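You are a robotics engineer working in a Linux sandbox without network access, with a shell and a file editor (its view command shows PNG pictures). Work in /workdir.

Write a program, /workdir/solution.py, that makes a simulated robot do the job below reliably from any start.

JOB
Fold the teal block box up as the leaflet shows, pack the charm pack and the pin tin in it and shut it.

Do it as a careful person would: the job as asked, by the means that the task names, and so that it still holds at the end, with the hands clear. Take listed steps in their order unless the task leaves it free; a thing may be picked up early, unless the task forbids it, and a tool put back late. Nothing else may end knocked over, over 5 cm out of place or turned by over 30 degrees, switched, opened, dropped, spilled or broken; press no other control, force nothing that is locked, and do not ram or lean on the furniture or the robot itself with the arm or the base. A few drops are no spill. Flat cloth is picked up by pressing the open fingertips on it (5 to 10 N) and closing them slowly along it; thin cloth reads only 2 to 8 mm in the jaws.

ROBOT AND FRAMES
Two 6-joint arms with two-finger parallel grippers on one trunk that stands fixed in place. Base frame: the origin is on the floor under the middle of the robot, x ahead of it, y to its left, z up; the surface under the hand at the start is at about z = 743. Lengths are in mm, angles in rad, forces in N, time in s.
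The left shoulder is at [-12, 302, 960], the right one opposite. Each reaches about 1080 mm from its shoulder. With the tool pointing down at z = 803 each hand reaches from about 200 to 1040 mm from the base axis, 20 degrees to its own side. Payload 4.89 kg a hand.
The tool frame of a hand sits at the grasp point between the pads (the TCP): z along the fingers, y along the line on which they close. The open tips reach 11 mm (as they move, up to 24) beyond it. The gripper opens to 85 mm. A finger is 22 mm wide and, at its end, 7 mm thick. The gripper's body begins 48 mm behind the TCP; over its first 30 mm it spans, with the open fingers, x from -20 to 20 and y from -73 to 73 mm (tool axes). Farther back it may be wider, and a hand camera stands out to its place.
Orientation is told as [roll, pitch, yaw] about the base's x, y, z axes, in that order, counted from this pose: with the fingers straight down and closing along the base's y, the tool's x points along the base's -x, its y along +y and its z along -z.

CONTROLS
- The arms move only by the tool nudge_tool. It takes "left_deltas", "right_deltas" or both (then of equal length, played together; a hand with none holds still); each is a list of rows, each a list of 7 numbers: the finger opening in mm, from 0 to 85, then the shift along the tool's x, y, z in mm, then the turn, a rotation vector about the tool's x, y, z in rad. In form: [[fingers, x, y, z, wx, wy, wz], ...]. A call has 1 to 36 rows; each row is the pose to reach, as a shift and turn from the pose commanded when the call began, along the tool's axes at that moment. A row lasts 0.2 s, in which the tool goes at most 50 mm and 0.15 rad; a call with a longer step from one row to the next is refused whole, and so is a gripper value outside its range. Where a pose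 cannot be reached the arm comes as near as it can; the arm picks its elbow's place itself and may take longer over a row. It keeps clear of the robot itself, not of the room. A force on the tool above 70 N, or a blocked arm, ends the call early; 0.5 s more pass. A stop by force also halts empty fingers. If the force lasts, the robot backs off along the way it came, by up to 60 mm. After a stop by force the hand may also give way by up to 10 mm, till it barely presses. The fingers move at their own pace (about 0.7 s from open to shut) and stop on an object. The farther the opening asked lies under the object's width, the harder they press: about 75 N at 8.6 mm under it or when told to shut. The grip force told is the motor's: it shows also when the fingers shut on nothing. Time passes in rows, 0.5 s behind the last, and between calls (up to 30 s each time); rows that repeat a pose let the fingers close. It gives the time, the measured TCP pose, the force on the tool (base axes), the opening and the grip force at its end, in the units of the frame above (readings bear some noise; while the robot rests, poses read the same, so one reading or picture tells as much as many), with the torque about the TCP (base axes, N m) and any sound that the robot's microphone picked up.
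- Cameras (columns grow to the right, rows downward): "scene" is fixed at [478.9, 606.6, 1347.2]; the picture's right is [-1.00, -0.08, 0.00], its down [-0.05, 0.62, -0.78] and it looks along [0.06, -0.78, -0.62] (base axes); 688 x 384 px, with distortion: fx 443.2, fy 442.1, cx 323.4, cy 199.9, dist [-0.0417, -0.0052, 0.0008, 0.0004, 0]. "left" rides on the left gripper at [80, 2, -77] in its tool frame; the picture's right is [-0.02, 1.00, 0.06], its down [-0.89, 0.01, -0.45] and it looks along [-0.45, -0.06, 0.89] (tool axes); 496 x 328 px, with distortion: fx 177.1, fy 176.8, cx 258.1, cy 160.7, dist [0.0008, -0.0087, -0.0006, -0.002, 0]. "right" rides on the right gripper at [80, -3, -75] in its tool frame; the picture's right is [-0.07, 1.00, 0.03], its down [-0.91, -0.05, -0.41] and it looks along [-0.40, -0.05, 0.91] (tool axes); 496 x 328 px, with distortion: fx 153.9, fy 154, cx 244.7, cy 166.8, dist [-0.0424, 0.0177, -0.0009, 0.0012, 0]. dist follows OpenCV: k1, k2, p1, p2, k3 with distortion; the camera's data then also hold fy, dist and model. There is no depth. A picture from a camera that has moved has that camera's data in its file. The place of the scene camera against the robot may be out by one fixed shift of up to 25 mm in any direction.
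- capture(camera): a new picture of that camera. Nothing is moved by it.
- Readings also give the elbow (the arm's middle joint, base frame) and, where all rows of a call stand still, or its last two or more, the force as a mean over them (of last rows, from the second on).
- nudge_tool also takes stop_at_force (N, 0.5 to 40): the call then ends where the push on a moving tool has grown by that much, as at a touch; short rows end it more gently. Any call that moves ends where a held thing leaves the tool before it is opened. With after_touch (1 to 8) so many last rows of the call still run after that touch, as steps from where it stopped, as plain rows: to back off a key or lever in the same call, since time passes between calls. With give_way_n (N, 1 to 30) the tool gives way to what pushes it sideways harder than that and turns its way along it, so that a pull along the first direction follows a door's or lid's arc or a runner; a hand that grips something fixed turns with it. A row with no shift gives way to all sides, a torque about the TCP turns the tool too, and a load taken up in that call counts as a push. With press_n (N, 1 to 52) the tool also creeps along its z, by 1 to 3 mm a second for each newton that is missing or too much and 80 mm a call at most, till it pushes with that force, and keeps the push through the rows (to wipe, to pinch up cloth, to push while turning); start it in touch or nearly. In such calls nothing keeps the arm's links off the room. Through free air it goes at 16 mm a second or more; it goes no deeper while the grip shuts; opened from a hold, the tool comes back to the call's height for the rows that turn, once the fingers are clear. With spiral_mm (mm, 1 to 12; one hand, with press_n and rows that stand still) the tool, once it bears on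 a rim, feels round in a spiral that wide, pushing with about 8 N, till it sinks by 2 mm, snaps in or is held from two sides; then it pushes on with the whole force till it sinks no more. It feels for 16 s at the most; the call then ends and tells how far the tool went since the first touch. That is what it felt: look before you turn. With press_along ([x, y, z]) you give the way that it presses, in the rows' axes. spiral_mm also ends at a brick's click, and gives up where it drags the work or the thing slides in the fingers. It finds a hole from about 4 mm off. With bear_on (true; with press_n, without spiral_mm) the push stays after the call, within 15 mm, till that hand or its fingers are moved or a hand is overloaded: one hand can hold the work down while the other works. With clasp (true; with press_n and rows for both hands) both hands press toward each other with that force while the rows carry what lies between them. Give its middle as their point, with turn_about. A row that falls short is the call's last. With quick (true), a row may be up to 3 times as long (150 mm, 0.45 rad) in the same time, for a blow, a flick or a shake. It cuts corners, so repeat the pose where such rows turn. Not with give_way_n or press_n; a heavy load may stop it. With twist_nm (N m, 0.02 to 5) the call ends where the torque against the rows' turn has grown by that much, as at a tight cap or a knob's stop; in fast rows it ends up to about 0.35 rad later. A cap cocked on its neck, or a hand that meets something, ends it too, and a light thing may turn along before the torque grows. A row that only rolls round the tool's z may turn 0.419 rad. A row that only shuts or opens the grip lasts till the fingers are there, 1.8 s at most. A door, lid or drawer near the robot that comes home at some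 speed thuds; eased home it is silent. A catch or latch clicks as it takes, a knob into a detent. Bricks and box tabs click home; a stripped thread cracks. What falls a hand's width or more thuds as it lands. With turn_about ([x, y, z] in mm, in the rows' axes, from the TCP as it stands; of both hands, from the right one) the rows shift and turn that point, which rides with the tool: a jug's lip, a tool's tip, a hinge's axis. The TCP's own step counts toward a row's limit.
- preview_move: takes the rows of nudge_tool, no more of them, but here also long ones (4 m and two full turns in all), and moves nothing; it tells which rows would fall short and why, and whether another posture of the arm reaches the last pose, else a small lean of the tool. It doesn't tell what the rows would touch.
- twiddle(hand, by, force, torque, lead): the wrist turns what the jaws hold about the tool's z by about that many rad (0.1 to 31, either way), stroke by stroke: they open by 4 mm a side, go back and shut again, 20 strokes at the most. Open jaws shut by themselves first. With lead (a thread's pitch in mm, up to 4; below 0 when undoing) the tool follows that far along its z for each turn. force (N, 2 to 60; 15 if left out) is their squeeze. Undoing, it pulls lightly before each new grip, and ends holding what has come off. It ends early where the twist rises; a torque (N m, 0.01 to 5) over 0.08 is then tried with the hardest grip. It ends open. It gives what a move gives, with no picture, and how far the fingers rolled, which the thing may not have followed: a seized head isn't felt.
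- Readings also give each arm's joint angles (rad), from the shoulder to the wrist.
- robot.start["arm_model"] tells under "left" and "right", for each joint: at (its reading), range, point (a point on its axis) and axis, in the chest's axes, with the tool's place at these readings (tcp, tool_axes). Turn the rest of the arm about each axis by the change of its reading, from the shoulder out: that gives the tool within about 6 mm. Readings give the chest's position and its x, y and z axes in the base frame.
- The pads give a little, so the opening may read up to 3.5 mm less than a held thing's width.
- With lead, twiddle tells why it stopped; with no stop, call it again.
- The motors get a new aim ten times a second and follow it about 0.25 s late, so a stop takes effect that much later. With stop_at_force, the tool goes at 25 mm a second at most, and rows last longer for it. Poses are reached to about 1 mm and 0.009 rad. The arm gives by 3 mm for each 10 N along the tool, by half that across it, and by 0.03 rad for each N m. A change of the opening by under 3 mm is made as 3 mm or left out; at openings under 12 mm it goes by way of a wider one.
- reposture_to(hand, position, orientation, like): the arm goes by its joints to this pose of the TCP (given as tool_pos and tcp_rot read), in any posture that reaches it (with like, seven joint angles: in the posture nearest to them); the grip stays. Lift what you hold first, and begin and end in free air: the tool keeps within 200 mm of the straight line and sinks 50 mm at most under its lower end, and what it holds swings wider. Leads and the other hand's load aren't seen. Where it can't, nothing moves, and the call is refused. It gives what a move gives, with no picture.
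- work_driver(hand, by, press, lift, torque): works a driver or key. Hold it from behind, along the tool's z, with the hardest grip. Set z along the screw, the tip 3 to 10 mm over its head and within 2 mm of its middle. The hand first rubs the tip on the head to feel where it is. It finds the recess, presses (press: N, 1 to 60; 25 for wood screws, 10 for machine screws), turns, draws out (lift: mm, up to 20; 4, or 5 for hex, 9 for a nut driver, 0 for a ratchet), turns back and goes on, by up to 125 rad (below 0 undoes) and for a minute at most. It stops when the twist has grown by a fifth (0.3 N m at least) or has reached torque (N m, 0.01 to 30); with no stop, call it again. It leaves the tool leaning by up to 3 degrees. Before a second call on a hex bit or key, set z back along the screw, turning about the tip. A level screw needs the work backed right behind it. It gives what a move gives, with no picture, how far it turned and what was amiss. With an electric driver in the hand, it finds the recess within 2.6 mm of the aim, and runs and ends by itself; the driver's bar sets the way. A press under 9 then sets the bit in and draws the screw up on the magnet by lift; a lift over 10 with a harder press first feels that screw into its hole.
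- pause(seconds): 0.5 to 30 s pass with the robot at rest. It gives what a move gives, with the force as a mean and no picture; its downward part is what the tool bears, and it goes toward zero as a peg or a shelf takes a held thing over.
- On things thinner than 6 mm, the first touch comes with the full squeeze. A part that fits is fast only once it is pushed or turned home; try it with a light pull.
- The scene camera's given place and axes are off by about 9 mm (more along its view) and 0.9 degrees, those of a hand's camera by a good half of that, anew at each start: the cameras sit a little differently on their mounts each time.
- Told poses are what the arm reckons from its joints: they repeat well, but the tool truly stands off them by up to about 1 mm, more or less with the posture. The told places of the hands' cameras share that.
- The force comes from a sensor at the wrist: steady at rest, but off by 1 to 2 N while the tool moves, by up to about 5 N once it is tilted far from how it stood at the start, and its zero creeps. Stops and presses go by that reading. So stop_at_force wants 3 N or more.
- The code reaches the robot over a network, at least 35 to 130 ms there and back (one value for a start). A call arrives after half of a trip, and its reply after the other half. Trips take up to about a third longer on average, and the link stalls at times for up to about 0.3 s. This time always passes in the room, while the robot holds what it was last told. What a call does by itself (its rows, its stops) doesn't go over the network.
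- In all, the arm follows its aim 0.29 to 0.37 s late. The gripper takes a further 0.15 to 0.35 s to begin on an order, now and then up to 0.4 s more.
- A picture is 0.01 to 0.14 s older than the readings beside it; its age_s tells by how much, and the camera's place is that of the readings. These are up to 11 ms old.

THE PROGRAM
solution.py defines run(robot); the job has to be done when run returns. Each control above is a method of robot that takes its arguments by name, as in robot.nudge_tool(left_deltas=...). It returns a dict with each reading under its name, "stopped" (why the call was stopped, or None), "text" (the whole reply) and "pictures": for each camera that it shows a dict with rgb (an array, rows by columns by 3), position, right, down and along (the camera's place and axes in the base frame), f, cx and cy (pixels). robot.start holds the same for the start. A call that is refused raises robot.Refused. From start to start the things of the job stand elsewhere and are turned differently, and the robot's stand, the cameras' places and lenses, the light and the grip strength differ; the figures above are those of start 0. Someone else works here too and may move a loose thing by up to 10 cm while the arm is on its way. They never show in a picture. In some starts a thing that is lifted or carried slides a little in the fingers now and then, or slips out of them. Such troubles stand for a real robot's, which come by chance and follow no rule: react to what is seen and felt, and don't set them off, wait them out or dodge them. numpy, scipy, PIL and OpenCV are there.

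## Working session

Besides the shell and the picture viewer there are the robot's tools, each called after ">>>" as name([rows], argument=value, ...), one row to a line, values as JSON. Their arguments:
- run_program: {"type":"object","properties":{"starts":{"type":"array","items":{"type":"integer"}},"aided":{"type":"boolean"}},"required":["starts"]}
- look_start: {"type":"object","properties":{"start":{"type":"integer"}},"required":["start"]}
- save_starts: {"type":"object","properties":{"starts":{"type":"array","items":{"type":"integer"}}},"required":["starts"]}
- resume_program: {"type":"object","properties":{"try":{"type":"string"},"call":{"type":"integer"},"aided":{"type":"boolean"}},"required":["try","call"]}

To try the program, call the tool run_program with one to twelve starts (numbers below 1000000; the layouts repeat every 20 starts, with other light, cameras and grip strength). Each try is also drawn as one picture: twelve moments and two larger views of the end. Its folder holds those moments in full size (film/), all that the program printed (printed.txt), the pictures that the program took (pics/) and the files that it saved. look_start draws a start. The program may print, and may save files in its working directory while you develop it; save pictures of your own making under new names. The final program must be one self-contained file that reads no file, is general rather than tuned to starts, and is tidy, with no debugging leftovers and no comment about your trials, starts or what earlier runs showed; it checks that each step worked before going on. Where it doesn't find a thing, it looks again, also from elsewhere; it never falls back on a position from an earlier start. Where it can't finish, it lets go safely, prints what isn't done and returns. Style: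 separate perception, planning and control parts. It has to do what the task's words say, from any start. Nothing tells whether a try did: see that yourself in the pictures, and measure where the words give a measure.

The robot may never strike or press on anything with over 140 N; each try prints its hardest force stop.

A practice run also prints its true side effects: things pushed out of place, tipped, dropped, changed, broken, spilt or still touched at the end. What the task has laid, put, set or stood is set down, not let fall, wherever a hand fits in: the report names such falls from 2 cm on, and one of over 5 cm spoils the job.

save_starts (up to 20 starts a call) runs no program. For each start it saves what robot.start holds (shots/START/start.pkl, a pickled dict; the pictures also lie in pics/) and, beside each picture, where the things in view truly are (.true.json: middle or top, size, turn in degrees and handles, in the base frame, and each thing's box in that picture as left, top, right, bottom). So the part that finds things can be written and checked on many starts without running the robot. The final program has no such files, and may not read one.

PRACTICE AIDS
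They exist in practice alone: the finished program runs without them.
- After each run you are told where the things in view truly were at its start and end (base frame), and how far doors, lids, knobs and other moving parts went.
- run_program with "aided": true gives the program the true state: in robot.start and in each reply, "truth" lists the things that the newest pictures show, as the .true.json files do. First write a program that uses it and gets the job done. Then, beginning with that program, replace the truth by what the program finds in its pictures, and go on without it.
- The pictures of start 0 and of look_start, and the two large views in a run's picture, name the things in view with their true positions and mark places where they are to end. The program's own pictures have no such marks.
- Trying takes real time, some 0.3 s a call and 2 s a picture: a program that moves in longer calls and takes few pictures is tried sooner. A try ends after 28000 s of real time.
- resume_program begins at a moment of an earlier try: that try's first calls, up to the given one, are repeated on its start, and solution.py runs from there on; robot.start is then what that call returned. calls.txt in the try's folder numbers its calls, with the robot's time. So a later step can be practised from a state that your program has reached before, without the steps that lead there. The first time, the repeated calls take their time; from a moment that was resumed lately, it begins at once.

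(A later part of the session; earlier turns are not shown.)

```bash
cd /workdir && cat src/f_job.py
```

```text
# ---------------------------------------------------------------------------------- the job

BENCH = vec(600, 0, 750)
TRIES = 3
OPEN_LIDS = ([{'back': back, 'lid': lid, 'flap': 55} for back, lid in product(range(8, 70, 12), range(1, 50, 12))]
             + [{'back': 85, 'lid': lid} for lid in range(55, 90, 8)])
SPRUNG_WALL = {'front': 45, 'top': 45, 'inner': 55}
LIFTS = ((15, -2.0), (19, 0.8), (23, -4.0))    # the push, and the fingers' height where the card overhangs the board


class Job:
    """The steps of the job, with what is known of the box as they go."""

    def __init__(self, robot):
        self.rig = Rig(robot)
        self.box = Box.flat(*BENCH, 0)
        self.planner = Planner(self.rig.arms, Frame(BENCH, np.eye(3)))
        self.pinning = None
        self.packed = []

    def steps(self):
        sides = ((-1, 'left'), (1, 'right'))
        yield 'find the blank', self.survey
        for su, side in sides:
            yield f'fold up the {side} side', partial(self.fold_side, su)
        for (sv, end), (su, side) in product(((1, 'back'), (-1, 'front')), sides):
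            yield f'fold in the {side} {end} ear', partial(self.fold_ear, ('ear', su, sv))
        yield 'roll the front wall over and lock it', self.roll_front_wall
        yield 'fold up the back wall', self.fold_back_wall
        for su, side in sides:
            yield f'fold the {side} wing of the lid', partial(self.fold_wing, su)
        yield 'fold the flap of the lid', partial(self.fold_flap, 100, 55)
        yield 'pack the first of the two items', self.pack_next
        yield 'pack the second item', self.pack_next
        yield 'shut the box', self.shut

    # ------------------------------------------------------------------ looking

    def survey(self):
        """Finds the blank, the board and its height, and how the cameras sit on their mounts."""
        views = self.rig.views()
        box = find_box(views, Box.flat(*BENCH, 0), 550, range(0, 360, 3))
        if box is None:
            self.travel(self.planner.lookouts(BENCH + 120 * UP, 0))
            raise StepFailed('the blank is not seen')
        self.box = fit_box(views, box, dict(x=20, y=20, z=10, yaw=5), TOLD_MOUNTS, WIDE_RADII).box
        self.planner.board = find_board(views, self.box)
        views = []
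        for roll in (-1.5, 1.5):
            self.travel(self.planner.lookouts(self.box.frame()((0, 70, 0)), roll))
            views += self.rig.views()
        fit = fit_box(views, self.box, dict(x=10, y=10, z=8, yaw=3), TOLD_MOUNTS, WIDE_RADII)
        if fit.match < 0.8:
            raise StepFailed('the pictures of the blank do not agree')
        self.box = fit.box
        self.box = fit.box.changed({'z': self.feel_bottom() - CARD})
        self.box, self.rig.mounts, _ = fit_box(views, self.box, dict(x=5, y=5, yaw=2), TOLD_MOUNTS, WIDE_RADII)
        self.planner.board = find_board(views, self.box)
        for kind in (PACK, TIN):
            self.look_for(kind, views, self.planner.board.origin, BOARD_REACH)

    def feel_bottom(self):
        """The height of the card in the middle of the bottom."""
        middle = self.box.frame()((0, 0, CARD + tip_length(0)))
        hand = min(HANDS, key=lambda hand: np.linalg.norm(self.rig.arms[hand].base - middle))
        hover = self.planner.above(hand, middle + UP * HOVER, 0.5)
        self.travel({hand: hover, OTHER[hand]: self.planner.park(OTHER[hand])})
        self.rig.move(hand, [shifted(hover, UP * (12 - HOVER))] * 2, step=25)
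        touched = self.rig.feel(hand, [shifted(hover, UP * (-12 - HOVER))], 3, step=1.5)
        height = tip_of(self.rig.aims[hand])[2]
        self.rig.rise(hand, HOVER)
        if not touched:
            raise StepFailed('the blank is not felt')
        return height

    def observe(self, expected=None, others=()):
        """Updates the box from new pictures. It should have the expected angles now, but may have others."""
        views = self.rig.views()
        self.box = self.box.changed(expected or {})
        fit = track_box(views, self.box, self.rig.mounts, others)
        if fit.match < 0.45:
            raise StepFailed('the box does not look as it should')
        self.box = fit.box
        return views

    def look_for(self, kind, views, middle, reach):
        self.planner.items.pop(kind, None)
        item = find_item(views, kind, middle, reach)
        if item:
            self.planner.items[kind] = item
        return item

    def locate(self, kind):
        """Where an item was last seen, or else where it is found from a few lookouts."""
        board = self.planner.board
        for along in (0, -220, 220):
            if kind not in self.planner.items:
                self.travel(self.planner.lookouts(board((0, along, 60)), 0))
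                self.look_for(kind, self.rig.views(), board.origin, BOARD_REACH)
        if kind not in self.planner.items:
            raise StepFailed(f'the {kind.name} is not seen')
        return self.planner.items[kind]

    # ------------------------------------------------------------------ moving about the box

    def in_room(self, poses):
        return [placed(self.box.frame(), pose) for pose in poses]

    def move(self, hand, poses, step=40.0):
        self.rig.move(hand, self.in_room(poses), step)

    def feel(self, hand, poses, force, step=5.0):
        return self.rig.feel(hand, self.in_room(poses), force, step)

    def tip(self, hand):
        return self.box.frame().local(tip_of(self.rig.pose(hand)))

    def force(self, hand):
        return self.rig.force(hand) @ self.box.frame().axes

    def travel(self, goals):
        for tracks in self.planner.routes(self.rig.aims, goals, self.box):
            self.rig.move_hands({hand: track + track[-1:] for hand, track in tracks.items()})

    def approach(self, goals):
        """Brings the hands to poses in the box's frame. Gives whether the box has stayed in its place."""
        before = self.box.frame()
        self.travel({hand: placed(before, pose) for hand, pose in goals.items()})
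        self.observe()
        return all(np.linalg.norm(self.box.frame()(pose.origin) - before(pose.origin)) < 15 for pose in goals.values())

    def get_ready(self, strokes):
        """Brings one hand over the start of the best stroke and pins the card with the other."""
        for _ in range(TRIES):
            _, hand, stroke, pin = self.planner.choose(self.box, strokes, self.rig.aims, self.pinning)
            if pin is None:
                self.travel({hand: self.in_room(stroke.poses())[0]})
                return hand, stroke
            self.unpin()
            if self.approach({hand: stroke.poses()[0], OTHER[hand]: shifted(pin, UP * HOVER)}):
                self.pin(OTHER[hand], pin)
                return hand, stroke
        raise StepFailed('the box keeps moving')

    def pin(self, hand, pose):
        self.move(hand, [shifted(pose, UP * 3)], step=22)
        self.pinning, self.box['on_lid'] = hand, tip_of(pose)[1] > BACK_V
        if self.rig.bear_down(hand, 44) < 18:
            raise StepFailed('the card is not pinned')

    def unpin(self):
        hand, self.pinning, self.box['on_lid'] = self.pinning, None, False
        if hand:
            self.rig.rise(hand, HOVER + 15)

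    def withdraw(self):
        """Sets down what the hands hold, and takes them up off the box."""
        self.pinning, self.box['on_lid'] = None, False
        for hand in HANDS:
            if self.rig.is_gripping(hand):
                self.rig.set_down(hand, 250)
            self.rig.rise(hand, max(10, HOVER + 10 - self.tip(hand)[2]))

    # ------------------------------------------------------------------ folding

    def press_on_edge(self, hand, stroke, pose_at, force):
        """Moves the fingers' back against a panel's edge till it pushes back. Gives how deep they then aim."""
        free, depth, push = self.force(hand), -1.5, 0.0
        while push < force - 2 and depth < force * 0.7:
            depth += min(4, (force - push) * 0.35)
            self.move(hand, [pose_at(depth)], step=4)
            push = (self.force(hand) - free) @ stroke.outward
        return depth

    def lift_edge(self, hand, stroke):
        """Drags a flat panel's edge up by friction, so that it stays ajar."""
        for force, height in LIFTS:
            self.move(hand, [stroke.at(stroke.length + 6, 4)] * 2, step=25)
            free = self.force(hand)
            if self.feel(hand, [stroke.at(stroke.length + 6, -3.5)], 3, step=1):
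                height = self.tip(hand)[2] - stroke.floor
            else:
                self.move(hand, [stroke.at(stroke.length + 6, height)])
            depth = self.press_on_edge(hand, stroke, partial(stroke.lifting, height, 0), force)
            self.move(hand, [stroke.lifting(height, 28, depth), stroke.lifting(height, 46, depth - 1)])
            push = (self.force(hand) - free) @ stroke.outward
            self.move(hand, [stroke.at(stroke.length + 11, 35)])
            if push > 3:
                return
            self.move(hand, stroke.poses()[:1])
            self.observe()
        raise StepFailed('the edge of the card does not come up')

    def crease(self, strokes, force, expected):
        """Folds a panel over and lets it spring back. Gives the angle at which it rests."""
        hand, stroke = self.get_ready(strokes)
        before = {name: self.box[name] for name in expected}
        if self.box[stroke.panel] < 18:
            self.lift_edge(hand, stroke)
        first = np.clip(self.box[stroke.panel], 16, 50)
        self.move(hand, [stroke.at(stroke.length + 11, 35)] + [stroke.carrying(first, -6)] * 2, step=25)
        depth = self.press_on_edge(hand, stroke, partial(stroke.carrying, first), 13)
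        self.move(hand, stroke.fold(first, depth), step=12)
        if force:
            self.rig.press_down(hand, force)
        self.move(hand, stroke.ease() + stroke.poses()[:1] * 2)
        self.rig.resync(hand)
        self.observe(expected, [{**before, stroke.panel: angle} for angle in range(0, 70, 10)])
        return self.box[stroke.panel]

    def fold_side(self, su):
        strokes = crease_strokes(('side', su), SIDE_EDGE - SIDE_U, 168, (0, -22, 22, -42, 42, -65, 65))
        if self.crease(strokes, 40, {('side', su): 85, ('ear', su, 1): -36, ('ear', su, -1): -36}) < 68:
            raise StepFailed('the side does not stand up')

    def fold_wing(self, su):
        if self.crease(crease_strokes(('wing', su), WING_EDGE - WING_U, 185, (255, 215)), 14, {('wing', su): 95}) < 80:
            raise StepFailed('the wing does not stand up')

    def fold_flap(self, angle, rest):
        if self.crease(crease_strokes('flap', FLAP_EDGE - FLAP_V, angle, (0, -35, 35)), 0, {'flap': rest}) < 0.7 * rest:
            raise StepFailed('the flap does not stand up')

    def fold_ear(self, panel):
        hand, stroke = self.get_ready(ear_strokes(panel, self.box))
        self.move(hand, stroke.sweep(), step=25)
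        self.rig.set_width(hand, stroke.GAP)
        self.rig.set_width(hand, stroke.WIDTH)
        self.move(hand, stroke.leave() + stroke.leave()[-1:], step=20)
        self.observe({panel: 90}, [{panel: angle} for angle in range(-40, 91, 10)])
        if self.box[panel] < 60:
            raise StepFailed('the ear still stands out')

    def roll_front_wall(self):
        hand, stroke = self.get_ready(roll_strokes())
        if self.box['front'] < 20:
            self.lift_edge(hand, stroke.opener)
        if self.box['front'] < 80:
            self.move(hand, stroke.get_under(), step=25)
            self.move(hand, stroke.raising(sprung=self.box['front'] > 20), step=14)
            self.box, self.rig.sounds = self.box.changed(SPRUNG_WALL), ''
            self.move(hand, stroke.flattening(), step=6)
            self.move(hand, stroke.rolling(), step=8)
        else:
            self.move(hand, [stroke.over_top(HOVER)] + stroke.leave()[::-1], step=20)
        for depth, force in ((8, 26), (12, 38), (16, 50)):
            self.move(hand, [stroke.inside(depth)], step=5)
            self.move(hand, stroke.leave() + [stroke.over_top(RIM + 5)], step=20)
            self.rig.press_down(hand, force)
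            standing = self.tip(hand)[2] > RIM - 4
            self.rig.rise(hand, HOVER + 10 - self.tip(hand)[2])
            if not standing:
                self.observe(SPRUNG_WALL, [dict.fromkeys(SPRUNG_WALL, 0)])
                raise StepFailed('the front wall does not stay up')
            if 'click' in self.rig.sounds:
                self.observe(TRAY)
                return
            self.box = self.box.changed(TRAY)
            self.move(hand, stroke.leave()[::-1], step=20)
        raise StepFailed('the tabs do not click home')

    def fold_back_wall(self):
        """Swings the back wall up by the lid's flap, and lays the lid down again for its wings."""
        if self.box['flap'] < 20:
            self.fold_flap(56, 28)
        hand, stroke = self.get_ready(swing_strokes())
        self.move(hand, [stroke.astride(35), stroke.astride(0)], step=20)
        self.rig.set_width(hand, 0.0)
        if not self.rig.is_gripping(hand):
            raise StepFailed('the flap is not between the fingers')
        self.move(hand, stroke.swing(), step=32)
        self.move(hand, stroke.swing()[::-1], step=32)
        self.rig.set_width(hand, stroke.WIDTH)
        self.move(hand, [stroke.astride(35), shifted(stroke.astride(35), UP * 80)], step=25)
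        self.observe({'back': 7, 'flap': 35}, [{'back': angle} for angle in range(1, 50, 6)])

    # ------------------------------------------------------------------ packing

    def pack_next(self):
        """Packs the item that is harder to reach, since it has the lesser choice of places in the box."""
        self.unpin()
        items = [self.locate(kind) for kind in (PACK, TIN) if kind not in self.packed]
        kind = max(items, key=lambda item: self.planner.choose_fetch(self.box, item, self.rig.aims).cost).kind
        hand, lean, grasp = self.reach_for(kind)
        self.pick_up(hand, kind, grasp)
        self.put_in(hand, kind, lean)
        self.packed.append(kind)

    def reach_for(self, kind):
        """Brings an open hand over an item. Gives the hand, its lean and the pose for the grasp."""
        for _ in range(TRIES):
            item = self.locate(kind)
            _, hand, yaw, lean = self.planner.choose_fetch(self.box, item, self.rig.aims)
            grasp = self.planner.holding(item.foot, yaw, lean, kind.size)
            self.travel({hand: shifted(grasp, UP * CARRY)._replace(width=OPEN), OTHER[hand]: self.planner.park(OTHER[hand])})
            seen = self.look_for(kind, self.rig.views(), item.foot, 140)
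            if seen and np.linalg.norm(seen.foot - item.foot) < 12:
                yaw += (seen.yaw - item.yaw + 45) % 90 - 45
                return hand, lean, self.planner.holding(seen.foot, yaw, lean, kind.size)._replace(width=OPEN)
        raise StepFailed(f'the {kind.name} keeps moving')

    def pick_up(self, hand, kind, grasp):
        self.rig.move(hand, [shifted(grasp, UP * 28)] * 2, step=25)
        self.rig.feel(hand, [shifted(grasp, UP * -22)], 4, step=4)
        if self.rig.aims[hand].origin[2] > grasp.origin[2]:
            raise StepFailed(f'the fingers do not get down beside the {kind.name}')
        self.rig.rise(hand, tip_length(kind.size) - tip_length(OPEN) + 4)
        self.rig.grip_lightly(hand, kind.size)
        self.rig.move(hand, [shifted(self.rig.aims[hand], UP * CARRY)], step=20)
        if not self.rig.is_gripping(hand):
            raise StepFailed(f'the {kind.name} is not in the fingers')

    def put_in(self, hand, kind, lean):
        for _ in range(TRIES):
            place = self.planner.place_for(self.box, kind, hand, lean, self.rig.aims[hand])[1]
            if place and self.approach({hand: shifted(place, UP * CARRY)._replace(width=self.rig.aims[hand].width)}):
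                break
        else:
            raise StepFailed('the hand does not get over the box')
        self.move(hand, [shifted(place, UP * 18)._replace(width=self.rig.aims[hand].width)] * 2, step=15)
        self.rig.set_down(hand, 30)
        self.rig.rise(hand, CARRY + 20)
        seen = self.look_for(kind, self.observe(), self.box.frame()(UP * CARD), 160)
        if not (seen and self.box.holds(seen.foot)):
            raise StepFailed(f'the {kind.name} is not seen in the box')

    # ------------------------------------------------------------------ shutting

    def shut(self):
        for _ in range(TRIES):
            rear, push, tuck = self.planner.choose_pushers(self.box)
            fore = OTHER[rear]
            if self.approach({rear: push.poses()[0], fore: tuck.poses()[0]}):
                break
        else:
            raise StepFailed('the box keeps moving')
        self.bring_lid_over(rear, push, fore, tuck)
        self.tuck_flap_in(rear, push, fore, tuck)
        self.feel(rear, [push.on_top(RIM - 9)], 10, step=4)
        self.rig.rise(rear, HOVER)
        self.travel(self.planner.lookouts(self.box.frame().origin, 0))
        self.observe({'back': 88, 'lid': 94, 'flap': 88}, OPEN_LIDS)
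        if self.box['back'] + self.box['lid'] < 176:
            raise StepFailed('the lid does not stay down')

    def bring_lid_over(self, rear, push, fore, tuck):
        self.move(fore, [tuck.before_wall(12), tuck.before_wall(1)], step=20)
        self.move(rear, [push.behind_flap(45), push.behind_flap(14)], step=25)
        self.move(rear, [push.on_lid(*angles) for angles in push.ARC], step=18)
        self.move(fore, [tuck.before_wall(42), tuck.before_wall(42, 110)])
        self.move(rear, [push.on_lid(90, 60), push.on_lid(90, push.AJAR)], step=8)
        self.observe({'back': 90, 'lid': push.AJAR}, OPEN_LIDS)
        if self.box['back'] + self.box['lid'] < 150:
            raise StepFailed('the lid has not come over')

    def tuck_flap_in(self, rear, push, fore, tuck):
        self.move(fore, [tuck.on_flap(push.AJAR - 3, 45), tuck.on_flap(push.AJAR, 64)], step=8)
        self.move(rear, [push.on_lid(90, 55), push.behind_wall(35, 100), push.behind_wall(35), push.behind_wall(10)])
        self.move(rear, [push.behind_wall(0)], step=5)
        self.move(fore, [tuck.on_flap(*angles) for angles in tuck.ROLL], step=3)
        self.move(rear, [push.behind_wall(14)], step=4)
        self.move(rear, [push.behind_wall(24, 110), push.on_top(110), push.on_top(95)])
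        self.move(rear, [push.on_top(81)], step=4)
        self.move(fore, [tuck.before_wall(42, 72)], step=10)


def attempt(job, step):
    """Does a step, anew if need be. Gives why it failed, or None."""
    for _ in range(TRIES):
        try:
            return step()
        except StepFailed as failure:
            reason = failure
        with suppress(StepFailed):
            job.withdraw()
    return reason


def run(robot):
    job = Job(robot)
    steps = list(job.steps())
    for index, (name, step) in enumerate(steps):
        reason = attempt(job, step)
        if reason:
            print(f'Could not {name}: {reason}.')
            print('Not done: ' + '; '.join(name for name, _ in steps[index:]) + '.')
            return
    print('The box is folded, packed and shut.')
```

```bash
cd /workdir && cat src/d_plan.py
```

```text
# ---------------------------------------------------------------------------------- planning
# A stroke is the geometry of one operation, as poses in the frame of the box.

HOVER, CARRY = 100.0, 78.0


def aim(yaw, lean_u=0.0, lean_v=0.0):
    """Tool axes pointing down, with the tool's x at yaw and the wrist leaning toward +u and +v."""
    x = vec(cos(yaw), sin(yaw), 0)
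    return turn((-lean_v, 0, 0)) @ turn((0, lean_u, 0)) @ np.c_[x, np.cross(x, UP), -UP]


def at_tip(tip, axes, width=0.0):
    return Pose(vec(tip) - axes[:, 2] * tip_length(width), axes, width)


def placed(frame, pose):
    return Pose(frame(pose.origin), frame.axes @ pose.axes, pose.width)


def shifted(pose, by):
    return pose._replace(origin=pose.origin + by)


def tip_extent(axes, direction):
    """How far the end of the shut fingers reaches from its middle in a direction."""
    return TIP_HALF_WIDTH * abs(axes[:, 0] @ direction) + TIP_THICKNESS * abs(axes[:, 1] @ direction)


class Stroke:
    """What the planner needs to know of a stroke."""

    cost = 0.0
    pins = ()      # where the other hand may pin the card, best first
    shapes = ()    # crease angles that the box goes through

    def lever(self, pin):
        """How far the line of the stroke's hardest push passes from a pin."""
        return 0.0

    def poses(self):
        """Poses that stand for the whole stroke; the first is the one it begins from."""
        raise NotImplementedError


BOTTOM_PINS = list(product([0], (15, -15, 34, -34, 48, -48))) + list(product((-30, 30), (0, -35, 35)))
LID_PINS = list(product([0], (200, 175, 230, 265))) + list(product((-30, 30), (215, 250)))


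class Crease(Stroke):
    """Shut fingers lift a flat panel's edge by friction, then get under it and fold it over."""

    def __init__(self, panel, length, angle, along, flip, lean):
        self.panel, self.length, self.angle = panel, length, angle
        self.outward = PANELS[panel].outward
        self.sideways = np.abs(np.cross(UP, self.outward))
        self.hinge = PANELS[panel].hinge * (1, 1, 0) + self.sideways * along
        self.axes = aim(90 * self.sideways[1] + flip, *(lean * self.sideways[:2]))
        self.floor = tip_extent(self.axes, UP)
        self.pins = LID_PINS if PANELS[panel].parent == 'lid' else BOTTOM_PINS
        self.shapes = [{panel: 0.6 * angle}, {panel: min(angle, 172)}]

    def at(self, out, up):
        """The fingers' back is so far out from the crease, and their end so far above the board."""
        return at_tip(self.hinge + self.outward * (out + TIP_THICKNESS) + UP * (self.floor + up), self.axes)

    def on_face(self, angle, radius):
        return self.at(radius * cos(angle) + CARD / 2 * sin(angle),
                       radius * sin(angle) + CARD / 2 * (1 - cos(angle)))

    def lever(self, pin):
        return abs((pin - self.hinge) @ self.sideways)

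    def lifting(self, height, angle, depth):
        """The very end of the fingers aims so deep into the panel's edge."""
        radius = self.length - depth
        return self.at(radius * cos(angle), radius * sin(angle) + height - 0.7)

    def carrying(self, angle, depth):
        """The thick part of the fingers aims so deep into the panel's edge."""
        return self.at(self.length * cos(angle) + FINGER_THICKNESS - TIP_THICKNESS - depth,
                       max(3, self.length * sin(angle) - 13))

    def fold(self, first, depth):
        """The edge rides on the fingers' back till the panel's face meets their end."""
        path = [self.carrying(angle, depth) for angle in np.linspace(first, 56, 4)[1:]]
        return path + [self.on_face(angle, self.length - 9) for angle in np.arange(self.angle, 70, -10)[::-1]]

    def ease(self):
        path = [self.on_face(angle, self.length - 13) for angle in np.arange(self.angle, 60, -12)]
        return path + [self.at(self.length - 10, 35)]

    def poses(self):
        return [self.at(self.length + 5, HOVER), self.at(self.length + 10, 0),
                self.on_face(self.angle, self.length - 9)]


class EarPinch(Stroke):
    """One open finger sweeps an ear round; the fingers then pinch it against its side wall."""

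    WIDTH, GAP, RADIUS, HEIGHT, LENGTH = 50.0, 12.0, 38.0, 30.0, 60.0
    pins = BOTTOM_PINS

    def __init__(self, panel, box, flip, tilt, first_lean, last_lean):
        _, self.su, self.sv = panel
        self.flip, self.tilt, self.leans = flip, tilt, (first_lean, last_lean)
        self.side_angle, self.first_angle = box['side', self.su], min(box[panel], 0)
        self.hinge = vec(self.su * SIDE_U, self.sv * EAR_V, CARD / 2)
        self.inward = vec(-self.su * sin(self.side_angle), 0, cos(self.side_angle))
        self.upward = vec(self.su * cos(self.side_angle), 0, sin(self.side_angle))
        self.shapes = [{panel: 125}]

    def at(self, inward, outward, height, lean, width=WIDTH):
        return at_tip(self.hinge + self.inward * inward + vec(0, self.sv * outward, 0) + self.upward * height,
                      aim(90 * self.sv + self.flip, self.su * lean, self.tilt), width)

    def beside(self, height):
        inward = self.LENGTH * sin(self.first_angle) - 25 * cos(self.side_angle + self.leans[0]) - 10
        return self.at(inward - FINGER_THICKNESS - self.WIDTH / 2, self.RADIUS + 5, height, self.leans[0])

    def behind(self, angle):
        """The inner finger stands behind the ear at this angle."""
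        inward = self.RADIUS * sin(angle) - CARD / 2 * cos(angle) - np.interp(angle, (80, 100), (FINGER_THICKNESS, 0))
        outward = self.RADIUS * cos(angle) + CARD / 2 * sin(angle) + TIP_HALF_WIDTH
        return self.at(inward - self.WIDTH / 2, outward, self.HEIGHT, np.interp(angle, (15, 115), self.leans))

    def astride(self, height=HEIGHT):
        return self.at((self.GAP - CARD) / 2, -29, height, self.leans[1])

    def sweep(self):
        return ([self.beside(65), self.beside(self.HEIGHT)]
                + [self.behind(angle) for angle in (15, 45, 70, 90, 115, 140)] + [self.astride()])

    def leave(self):
        """The ear drags its side outward as it springs back; the outer finger then stands the side up again."""
        upright = self.at(WALL * sin(98 - self.side_angle) + self.WIDTH / 2, -29, 42, self.leans[1])
        return [self.astride(65), self.astride(65), self.astride(42), upright, self.astride(42), self.astride(65),
                shifted(self.astride(65), UP * (HOVER - 65))]

    def poses(self):
        return ([shifted(self.beside(65), UP * (HOVER - 65)), self.beside(self.HEIGHT), self.behind(90),
                 self.astride()] + self.leave()[3::3])


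class LidSwing(Stroke):
    """The fingers pinch the lid's flap and swing lid and back wall up about the back crease."""

    WIDTH, DEPTH, MOST_LEAN, ANGLE = 58.0, 25.0, 25.0, 98.0
    pins = BOTTOM_PINS
    shapes = [{'back': 90, 'lid': 12}]

    def __init__(self, across, flip, tilt, first_lean):
        self.across, self.flip, self.tilt, self.first_lean = across, flip, tilt, first_lean

    def at(self, angle, off=0.0):
        lean = max(self.first_lean - angle, -self.MOST_LEAN)
        radius = FLAP_V - BACK_V - 0.7
        crease = vec(self.across, BACK_V + radius * cos(angle), CARD / 2 + radius * sin(angle))
        return at_tip(crease + (self.DEPTH + off) * vec(0, sin(lean), cos(lean)), aim(self.flip, self.tilt, lean))

    def astride(self, off):
        return self.at(0, off)._replace(width=self.WIDTH)

    def swing(self):
        return [self.at(angle) for angle in np.linspace(0, self.ANGLE, 13)]

    def poses(self):
        return [shifted(self.astride(35), UP * 50), self.astride(35)] + self.swing()[::4]


class Pusher(Stroke):
    """Shut fingers that push along v with their smooth, narrow side."""

    def __init__(self, across, tilt):
        self.across, self.tilt = across, tilt
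        self.cost = abs(across) / 25 + (tilt / 20) ** 2

    def edge_at(self, point, lean):
        """The leading edge of the fingers' end is at a point (v, z), and the wrist leans toward +v."""
        axes = aim(90 * np.sign(self.LEAN), self.tilt, lean)
        corner = TIP_THICKNESS * abs(sin(self.tilt)) * vec(0, sin(lean), cos(lean))
        return at_tip(vec(self.across, point) + axes[:, 0] * TIP_HALF_WIDTH + corner, axes)


class RollOver(Pusher):
    """The front wall goes up, and its top and the inner wall roll over the front ears."""

    LEAN = -25.0
    pins = BOTTOM_PINS
    shapes = [{'front': 75, 'top': 50, 'inner': 50}]

    def __init__(self, across, flip, tilt):
        super().__init__(across, tilt)
        self.opener = Crease('inner', INNER_V - INNER_EDGE + CARD * (abs(across) > 20), 0, across, flip, tilt)

    def lever(self, pin):
        return self.opener.lever(pin)

    def get_under(self):
        return [self.edge_at((INNER_EDGE - 12, z), -12) for z in (35, 6, 6)]

    def raising(self, sprung=False):
        """A flat wall is pushed just beyond its top; one that has sprung open again, just short of it."""
        if sprung:
            return [self.edge_at(point, self.LEAN) for point in ((-150, 20), (-125, 32), (-103, 46), (-86, 50), (-83, 58))]
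        points = (-187, 14), (-179, 26), (-163, 40), (-142, 52), (-124, 66), (-100, 74), (-82, 74), (-74, 68)
        return [self.edge_at((INNER_EDGE + 3, 7), -14)] + [self.edge_at(point, self.LEAN) for point in points]

    def flattening(self):
        return [self.edge_at((-71, z), lean) for z, lean in ((62, self.LEAN), (55, -10), (48, 0), (48, 0))]

    def rolling(self):
        path = [self.edge_at(point, 0) for point in ((-58, 51), (-46, 48), (-44, 37), (-38, 25))]
        return path + [self.inside(-17), self.inside(0)]

    def inside(self, depth):
        """The fingers' end is so far into the foot of the inner wall, as that stands when it is home."""
        return self.edge_at((-57 - depth, 16), np.interp(depth, (-17, 0), (0, 7)))

    def over_top(self, z):
        return self.edge_at((FRONT_V + 4 + TIP_HALF_WIDTH, z), 0)

    def leave(self):
        return [self.inside(-9), self.edge_at((-48, RIM + 18), 0), self.over_top(RIM + 18)]

    def poses(self):
        return self.opener.poses()[:2] + self.get_under()[:2] + self.raising()[1::3] + self.rolling()[1::2]


def heading(angle):
    return vec(cos(angle), sin(angle))


def lid_point(back, lid, distance):
    """The point (v, z) of the lid's middle plane at this distance from its crease."""
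    return vec(BACK_V, CARD / 2) + WALL * heading(back) + distance * heading(back + lid)


class LidPush(Pusher):
    """From behind: brings the lid over, backs up the box while the flap is tucked in, presses the lid home."""

    LEAN, REACH, AJAR = 25.0, 135.0, 69.0
    ARC = ((8, 0), (15, 0), (25, 2), (35, 5), (45, 10), (60, 18), (75, 27), (88, 40), (90, 50))

    def on_lid(self, back, lid):
        """The lid's front corner rides on the fingers' side, till its face meets their end."""
        if back + lid < 90 - self.LEAN:
            below = min(LID - self.REACH, 2.5 * back)
            return self.edge_at(lid_point(back, lid, LID + CARD / 2) - below * heading(90 - self.LEAN), self.LEAN)
        return self.edge_at(lid_point(back, lid, self.REACH) + CARD / 2 * heading(back + lid - 90), self.LEAN)

    def behind_flap(self, z):
        return self.edge_at((FLAP_V + 22 + min(z, 45) * 0.5, z), self.LEAN)

    def behind_wall(self, off, z=45.0):
        return self.edge_at((BACK_V + CARD / 2 + off, z), 10)

    def on_top(self, z):
        return self.edge_at((-33, z), 20)

    def poses(self):
        return [self.behind_flap(HOVER + 40), self.behind_flap(14), self.on_lid(60, 18), self.on_lid(90, 50),
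                self.on_lid(90, self.AJAR), self.behind_wall(35), self.on_top(110), self.on_top(RIM)]


class FlapTuck(Pusher):
    """From the front: keeps the box from sliding, then bends the flap in behind the front wall."""

    LEAN, RADIUS = -30.0, 32.0
    ROLL = ((70, 80), (71, 95), (72, 108), (75, 108))

    def before_wall(self, off, z=46.0):
        return self.edge_at((FRONT_V - CARD / 2 - off, z), self.LEAN)

    def on_flap(self, lid, flap):
        angle = 90 + lid + flap
        return self.edge_at(lid_point(90, lid, LID) + self.RADIUS * heading(angle) + CARD / 2 * heading(angle - 90),
                            self.LEAN)

    def poses(self):
        return [self.before_wall(12, HOVER), self.before_wall(2), self.before_wall(2), self.before_wall(42, 110),
                self.on_flap(69, 64), self.on_flap(75, 108), self.on_flap(75, 108), self.before_wall(42, 70)]


def costing(stroke, cost):
    stroke.cost = cost
    return stroke


def crease_strokes(panel, length, angle, places):
    return [costing(Crease(panel, length, angle, along, flip, lean), 0.2 * rank + abs(lean) / 4)
            for (rank, along), flip, lean in product(enumerate(places), (0, 180), (0, -12, 12))]


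def roll_strokes():
    return [costing(RollOver(along, flip, lean), abs(along) / 12 + abs(lean) / 4)
            for along, flip, lean in product((0, -12, 12, -45, 45), (0, 180), (0, -8, 8, -15, 15))]


def ear_strokes(panel, box):
    wall = 90 - box['side', panel[1]]
    return [costing(EarPinch(panel, box, flip, tilt, *leans), rank + abs(tilt) / 7)
            for flip, tilt, (rank, leans) in product((0, 180), (0, -12, 12),
                                                     enumerate([(wall, wall), (-12, wall), (-22, -5)]))]


def swing_strokes():
    return [costing(LidSwing(across, flip, tilt, lean), abs(across) / 25 + abs(tilt) / 20 + (40 - lean) / 10)
            for across, flip, tilt, lean in product((0, -35, 35), (0, 180), (0, -15, 15, -28, 28), (40, 28))]


def gap(balls, others):
    """The least distance between two sets of balls."""
    if not len(others):
        return np.inf
    return (cdist(balls[:, :3], others[:, :3]) - balls[:, 3:] - others[:, 3]).min()


def card_balls(*boxes):
    return at_height(np.vstack([box.raised_points() for box in boxes]), CARD / 2)


Plan = namedtuple('Plan', 'cost hand stroke pin')
Fetch = namedtuple('Fetch', 'cost hand yaw lean')


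class Planner:
    """Chooses hands and poses that can be reached, and ways between them that are clear."""

    ARM_GAP, CARD_GAP, LEVER = 11.0, 4.0, 35.0

    def __init__(self, arms, board):
        self.arms, self.board = arms, board
        self.items = {}

    def clutter(self, without=None):
        return np.vstack([np.empty((0, 4))] + [item.balls() for item in self.items.values() if item.kind != without])

    def room_gap(self, balls):
        """The distance to the bench, to the leaflet that leans back beyond the board, and to the wall at its right."""
        across, along, z = self.board.local(balls[:, :3]).T
        leaflet = (BOARD_HALF[0] + 35 - across) * cos(25) + z * sin(25)
        return (np.array([z + 8, leaflet, BOARD_HALF[1] + 245 + along]) - balls[:, 3]).min()

    def fits(self, hand, pose):
        return self.arms[hand].reaches(pose) and self.room_gap(self.arms[hand].balls(pose)) > 0

    def follows(self, hand, path, margin=1.0):
        """Whether an arm gets from pose to pose without running into a joint's stop."""
        arm = self.arms[hand]
        return (all(arm.reaches(pose, margin) for pose in path)
                and np.abs(np.diff([arm.roll(pose) for pose in path])).max() < np.pi)

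    def effort(self, hand, pose, start):
        """A cost for a stretched elbow and for the way from start."""
        arm = self.arms[hand]
        elbow = arm.solve(pose.origin, pose.axes[:, 2])[0][2]
        return (4 * max(0, 0.9 - elbow) + 0.15 * abs(arm.roll(pose) - arm.roll(start))
                + np.linalg.norm(pose.origin - start.origin) / 800)

    def nearer(self, hand, pose):
        """The pose, drawn toward the middle of the arm's range as far as is needed."""
        offset = (pose.origin - self.arms[hand].base) * (1, 1, 0)
        way = 550 * unit(offset) - offset
        options = (shifted(pose, way * share) for share in np.linspace(0, 1, 21))
        return next((option for option in options if self.fits(hand, option)), None)

    def above(self, hand, origin, roll=0.0):
        """A pose at or near a point, with shut fingers that point down."""
        return self.nearer(hand, Pose(origin, self.arms[hand].rolled(origin, -UP, roll), 0.0))

    def park(self, hand):
        return self.above(hand, self.board((-130, 310 * np.sign(self.arms[hand].base[1]), 260)))

    def lookouts(self, point, roll):
        """Poses to either side of a point, from which the hands' cameras see it."""
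        return {hand: self.above(hand, point + self.board.axes @ (-20, 165 * np.sign(arm.base[1]), 180), roll)
                for hand, arm in self.arms.items()}

    def pin_poses(self, hand, frame, spots, start):
        """Ways for a hand to pin the card, as (cost, pose in the frame, balls)."""
        options = []
        for (rank, spot), toward, lean, twist in product(enumerate(spots), range(0, 360, 45), (18, 28, 38),
                                                         (0, -60, 60)):
            axes = aim(toward + twist, lean * cos(toward), lean * sin(toward))
            pin = at_tip(vec(spot, CARD + tip_extent(axes, UP)), axes)
            pose = placed(frame, pin)
            if self.arms[hand].reaches(pose):
                options.append((0.1 * rank + (lean / 25) ** 2 + self.effort(hand, pose, start), pin, pose))
        return options

    def choose(self, box, strokes, poses, pinning):
        """The best hand and stroke, and a pin for the other hand (None where its present one will do)."""
        frame, box = box.frame(), box.changed({'on_lid': strokes[0].pins is LID_PINS})
        card = card_balls(box, *(box.changed(shape) for shape in strokes[0].shapes))
        options = []
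        for stroke, hand in product(strokes, HANDS):
            path = [placed(frame, pose) for pose in stroke.poses()]
            if self.follows(hand, path):
                options.append((stroke.cost + max(self.effort(hand, pose, poses[hand]) for pose in path),
                                hand, stroke, path))
        best, pins = Plan(np.inf, None, None, None), {}
        for cost, hand, stroke, path in sorted(options, key=lambda option: option[0]):
            if cost >= best.cost:
                break
            other = OTHER[hand]
            swept = np.vstack([self.arms[hand].balls(pose) for pose in path])
            cost += max(0, -self.room_gap(swept), -gap(swept, self.clutter())) / 4
            spot = frame.local(tip_of(poses[other]))
            if other == pinning and cdist([spot[:2]], stroke.pins).min() < 15:
                balls = self.arms[other].balls(poses[other])
                if gap(balls, swept) > self.ARM_GAP / 2 and gap(balls, card) > self.CARD_GAP / 2:
                    best = min(best, Plan(cost + (stroke.lever(spot) / self.LEVER) ** 2, hand, stroke, None),
                               key=lambda plan: plan.cost)
            if other not in pins:
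                pins[other] = self.pin_poses(other, frame, stroke.pins, poses[other])
            for pin_cost, pin, pose in sorted(((pin_cost + (stroke.lever(tip_of(pin)) / self.LEVER) ** 2, pin, pose)
                                               for pin_cost, pin, pose in pins[other]), key=lambda option: option[0]):
                if cost + pin_cost >= best.cost:
                    break
                above = shifted(pose, UP * HOVER)
                if (gap(np.vstack([hand_balls(pose), hand_balls(above)]), card) > self.CARD_GAP
                        and gap(self.arms[other].balls(pose), swept) > self.ARM_GAP
                        and gap(self.arms[other].balls(above), self.arms[hand].balls(path[0])) > self.ARM_GAP
                        and self.fits(other, pose) and self.fits(other, above)):
                    best = Plan(cost + pin_cost, hand, stroke, pin)
        if best.hand is None:
            raise StepFailed('no hand can reach it')
        return best

    def choose_pushers(self, box):
        """The hand that works from behind the box, its LidPush, and the other hand's FlapTuck."""
        frame, options = box.frame(), []

        def possible(hand, kind, across):
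            for tilt in (0, -15, 15, -28, 28, -40, 40):
                pusher = kind(across, tilt)
                path = [placed(frame, pose) for pose in pusher.poses()]
                if self.follows(hand, path, margin=1.5):
                    yield pusher.cost + max(self.effort(hand, pose, pose) for pose in path), pusher, path

        for hand, across in product(HANDS, (0, -20, 20, -40, 40)):
            options += [(back[0] + front[0], hand, back, front) for back, front in
                        product(possible(hand, LidPush, across), possible(OTHER[hand], FlapTuck, across))]
        for _, hand, (_, back, back_path), (_, front, front_path) in sorted(options, key=lambda option: option[0]):
            pairs = [(self.arms[hand].balls(a), self.arms[OTHER[hand]].balls(b)) for a, b in zip(back_path, front_path)]
            if all(min(gap(a, b) - self.ARM_GAP / 2, self.room_gap(a), self.room_gap(b)) > 0 for a, b in pairs):
                return hand, back, front
        raise StepFailed('the hands cannot reach both ends of the box')

    def holding(self, foot, yaw, lean, width):
        """The pose that holds an item by its sides, with the wrist leaning away from the camera."""
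        axes = turn(UP * yaw) @ aim(0, -lean)
        return at_tip(foot + UP * (5 + tip_extent(axes, UP)) + 6 * axes[:, 2] * (1, 1, 0), axes, width)

    def free_spots(self, box, kind):
        """Places (u, v) in the box that leave room for the other item, or that it has left."""
        spots = np.array([distance * heading(angle) for distance in (34, 28) for angle in range(0, 360, 90)])
        for item in self.items.values():
            if item.kind != kind and box.holds(item.foot):
                room = np.minimum(np.abs(spots - box.frame().local(item.foot)[:2]).max(1), 68)
                return spots[room > room.max() - 1]
        return spots[:4]

    def place_for(self, box, kind, hand, lean, start):
        """The cost of the best pose to set an item down in the box, and that pose in the box's frame."""
        obstacles = np.vstack([card_balls(box), self.clutter(kind)])
        options = [(np.inf, None)]
        for spot, yaw in product(self.free_spots(box, kind), range(0, 360, 90 if kind is PACK else 30)):
            place = self.holding(vec(spot, CARD), yaw, lean, kind.size)
            pose = placed(box.frame(), place)
            over = shifted(pose, UP * CARRY)
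            if self.arms[hand].reaches(pose) and self.fits(hand, over):
                room = gap(hand_balls(pose._replace(width=kind.size + 12)), obstacles)
                if room > -4:
                    options.append((self.effort(hand, over, start) + max(0, 8 - room) / 2 + abs(spot[0]) / 100, place))
        return min(options, key=lambda option: option[0])

    def choose_fetch(self, box, item, poses):
        """The best hand and hold to take an item and set it down in the box."""
        obstacles = np.vstack([card_balls(box), self.clutter(item.kind)])
        yaws = item.yaw + np.arange(0, 360, 90 if item.kind is PACK else 10)
        best = Fetch(np.inf, None, None, None)
        for lean, hand in product((0, 12, 22, 32, 42), HANDS):
            grasps = [(np.inf, None, None)]
            for yaw in yaws:
                pose = self.holding(item.foot, yaw, lean, item.kind.size)
                if self.fits(hand, pose) and self.arms[hand].reaches(shifted(pose, UP * CARRY)):
                    room = gap(hand_balls(pose._replace(width=OPEN)), obstacles)
                    grasps.append((lean / 10 + self.effort(hand, pose, poses[hand]) + max(0, 5 - room) / 2, yaw, pose))
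            cost, yaw, grasp = min(grasps, key=lambda option: option[0])
            if cost < best.cost:
                cost += self.place_for(box, item.kind, hand, lean, grasp)[0]
                best = min(best, Fetch(cost, hand, yaw, lean), key=lambda fetch: fetch.cost)
        if best.hand is None:
            raise StepFailed('no hand can reach it')
        return best

    def glide(self, hand, start, goal, count=None):
        """Poses from start to goal, one to a row, that keep the last joint within its range."""
        arm = self.arms[hand]
        rolls = arm.roll(start), arm.roll(goal)
        bearings = [arm.solve(pose.origin, pose.axes[:, 2])[0][0] for pose in (start, goal)]
        swing = np.hypot(abs(rolls[1] - rolls[0]) + abs(bearings[1] - bearings[0]),
                         np.linalg.norm(goal.axes[:, 2] - start.axes[:, 2]))
        count = count or int(max(np.linalg.norm(goal.origin - start.origin) / 40, swing / 0.13)) + 1
        path = []
        for share in np.arange(1, count) / count:
            origin = start.origin + share * (goal.origin - start.origin)
            along = unit(start.axes[:, 2] + share * (goal.axes[:, 2] - start.axes[:, 2]))
            path.append(Pose(origin, arm.rolled(origin, along, rolls[0] + share * (rolls[1] - rolls[0])), goal.width))
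        return path + [goal]

    def is_clear(self, starts, tracks, card):
        """Whether tracks of equal length, played together from the starts, keep clear of everything."""
        balls = {hand: self.arms[hand].balls(starts[hand]) for hand in HANDS}
        ends = {**balls, **{hand: self.arms[hand].balls(track[-1]) for hand, track in tracks.items()}}

        def gaps(balls):
            return vec(gap(*balls.values()), [gap(balls[hand], card) for hand in tracks],
                       [self.room_gap(balls[hand]) for hand in tracks])

        wanted = vec(self.ARM_GAP, [3 * self.CARD_GAP] * len(tracks), [0] * len(tracks))
        wanted = np.minimum(wanted, np.minimum(gaps(balls), gaps(ends)) - 2)
        for row in list(zip(*tracks.values()))[:-1]:
            for hand, pose in zip(tracks, row):
                if not self.arms[hand].reaches(pose, margin=0.5):
                    return False
                balls[hand] = self.arms[hand].balls(pose)
            if np.any(gaps(balls) < wanted):
                return False
        return True

    def route(self, hand, starts, goal, card):
        """A clear track for one hand while the other stands still, or None."""
        arm, start = self.arms[hand], starts[hand]
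        if gap(arm.balls(goal), self.arms[OTHER[hand]].balls(starts[OTHER[hand]])) < 0:
            return None
        middle = (start.origin + goal.origin) / 2
        away = unit((middle - starts[OTHER[hand]].origin) * (1, 1, 0) + 1e-6)
        home = unit((self.park(hand).origin - middle) * (1, 1, 0) + 1e-6)
        detours = [[]]
        for distance, height, direction in product((0, 90, 180), (40, 130, 220), (away, home)):
            by = distance * direction + height * UP
            detours += [[shifted(self.glide(hand, start, goal, 2)[0], by)], [shifted(start, by), shifted(goal, by)]]
        for detour in detours:
            stops = [start] + detour + [goal]
            if all(arm.reaches(pose) for pose in detour):
                track = [pose for a, b in zip(stops, stops[1:]) for pose in self.glide(hand, a, b)]
                if self.is_clear(starts, {hand: track}, card):
                    return track
        return None

    def routes(self, starts, goals, box):
        """Moves, each a track for one hand or both, that bring the hands to their goals."""
        card = card_balls(box)
        count = max(len(self.glide(hand, starts[hand], goal)) for hand, goal in goals.items())
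        together = {hand: self.glide(hand, starts[hand], goal, count) for hand, goal in goals.items()}
        if self.is_clear(starts, together, card):
            return [together]
        orders = [list(goals.items())]
        if len(goals) > 1:
            orders.append(orders[0][::-1])
            orders += [[(order[1][0], self.park(order[1][0]))] + order for order in orders]
        for order in orders:
            moves, poses = [], dict(starts)
            for hand, goal in order:
                track = self.route(hand, poses, goal, card)
                if track is None:
                    break
                moves.append({hand: track})
                poses[hand] = goal
            else:
                return moves
        raise StepFailed('there is no clear way for the arms')
```

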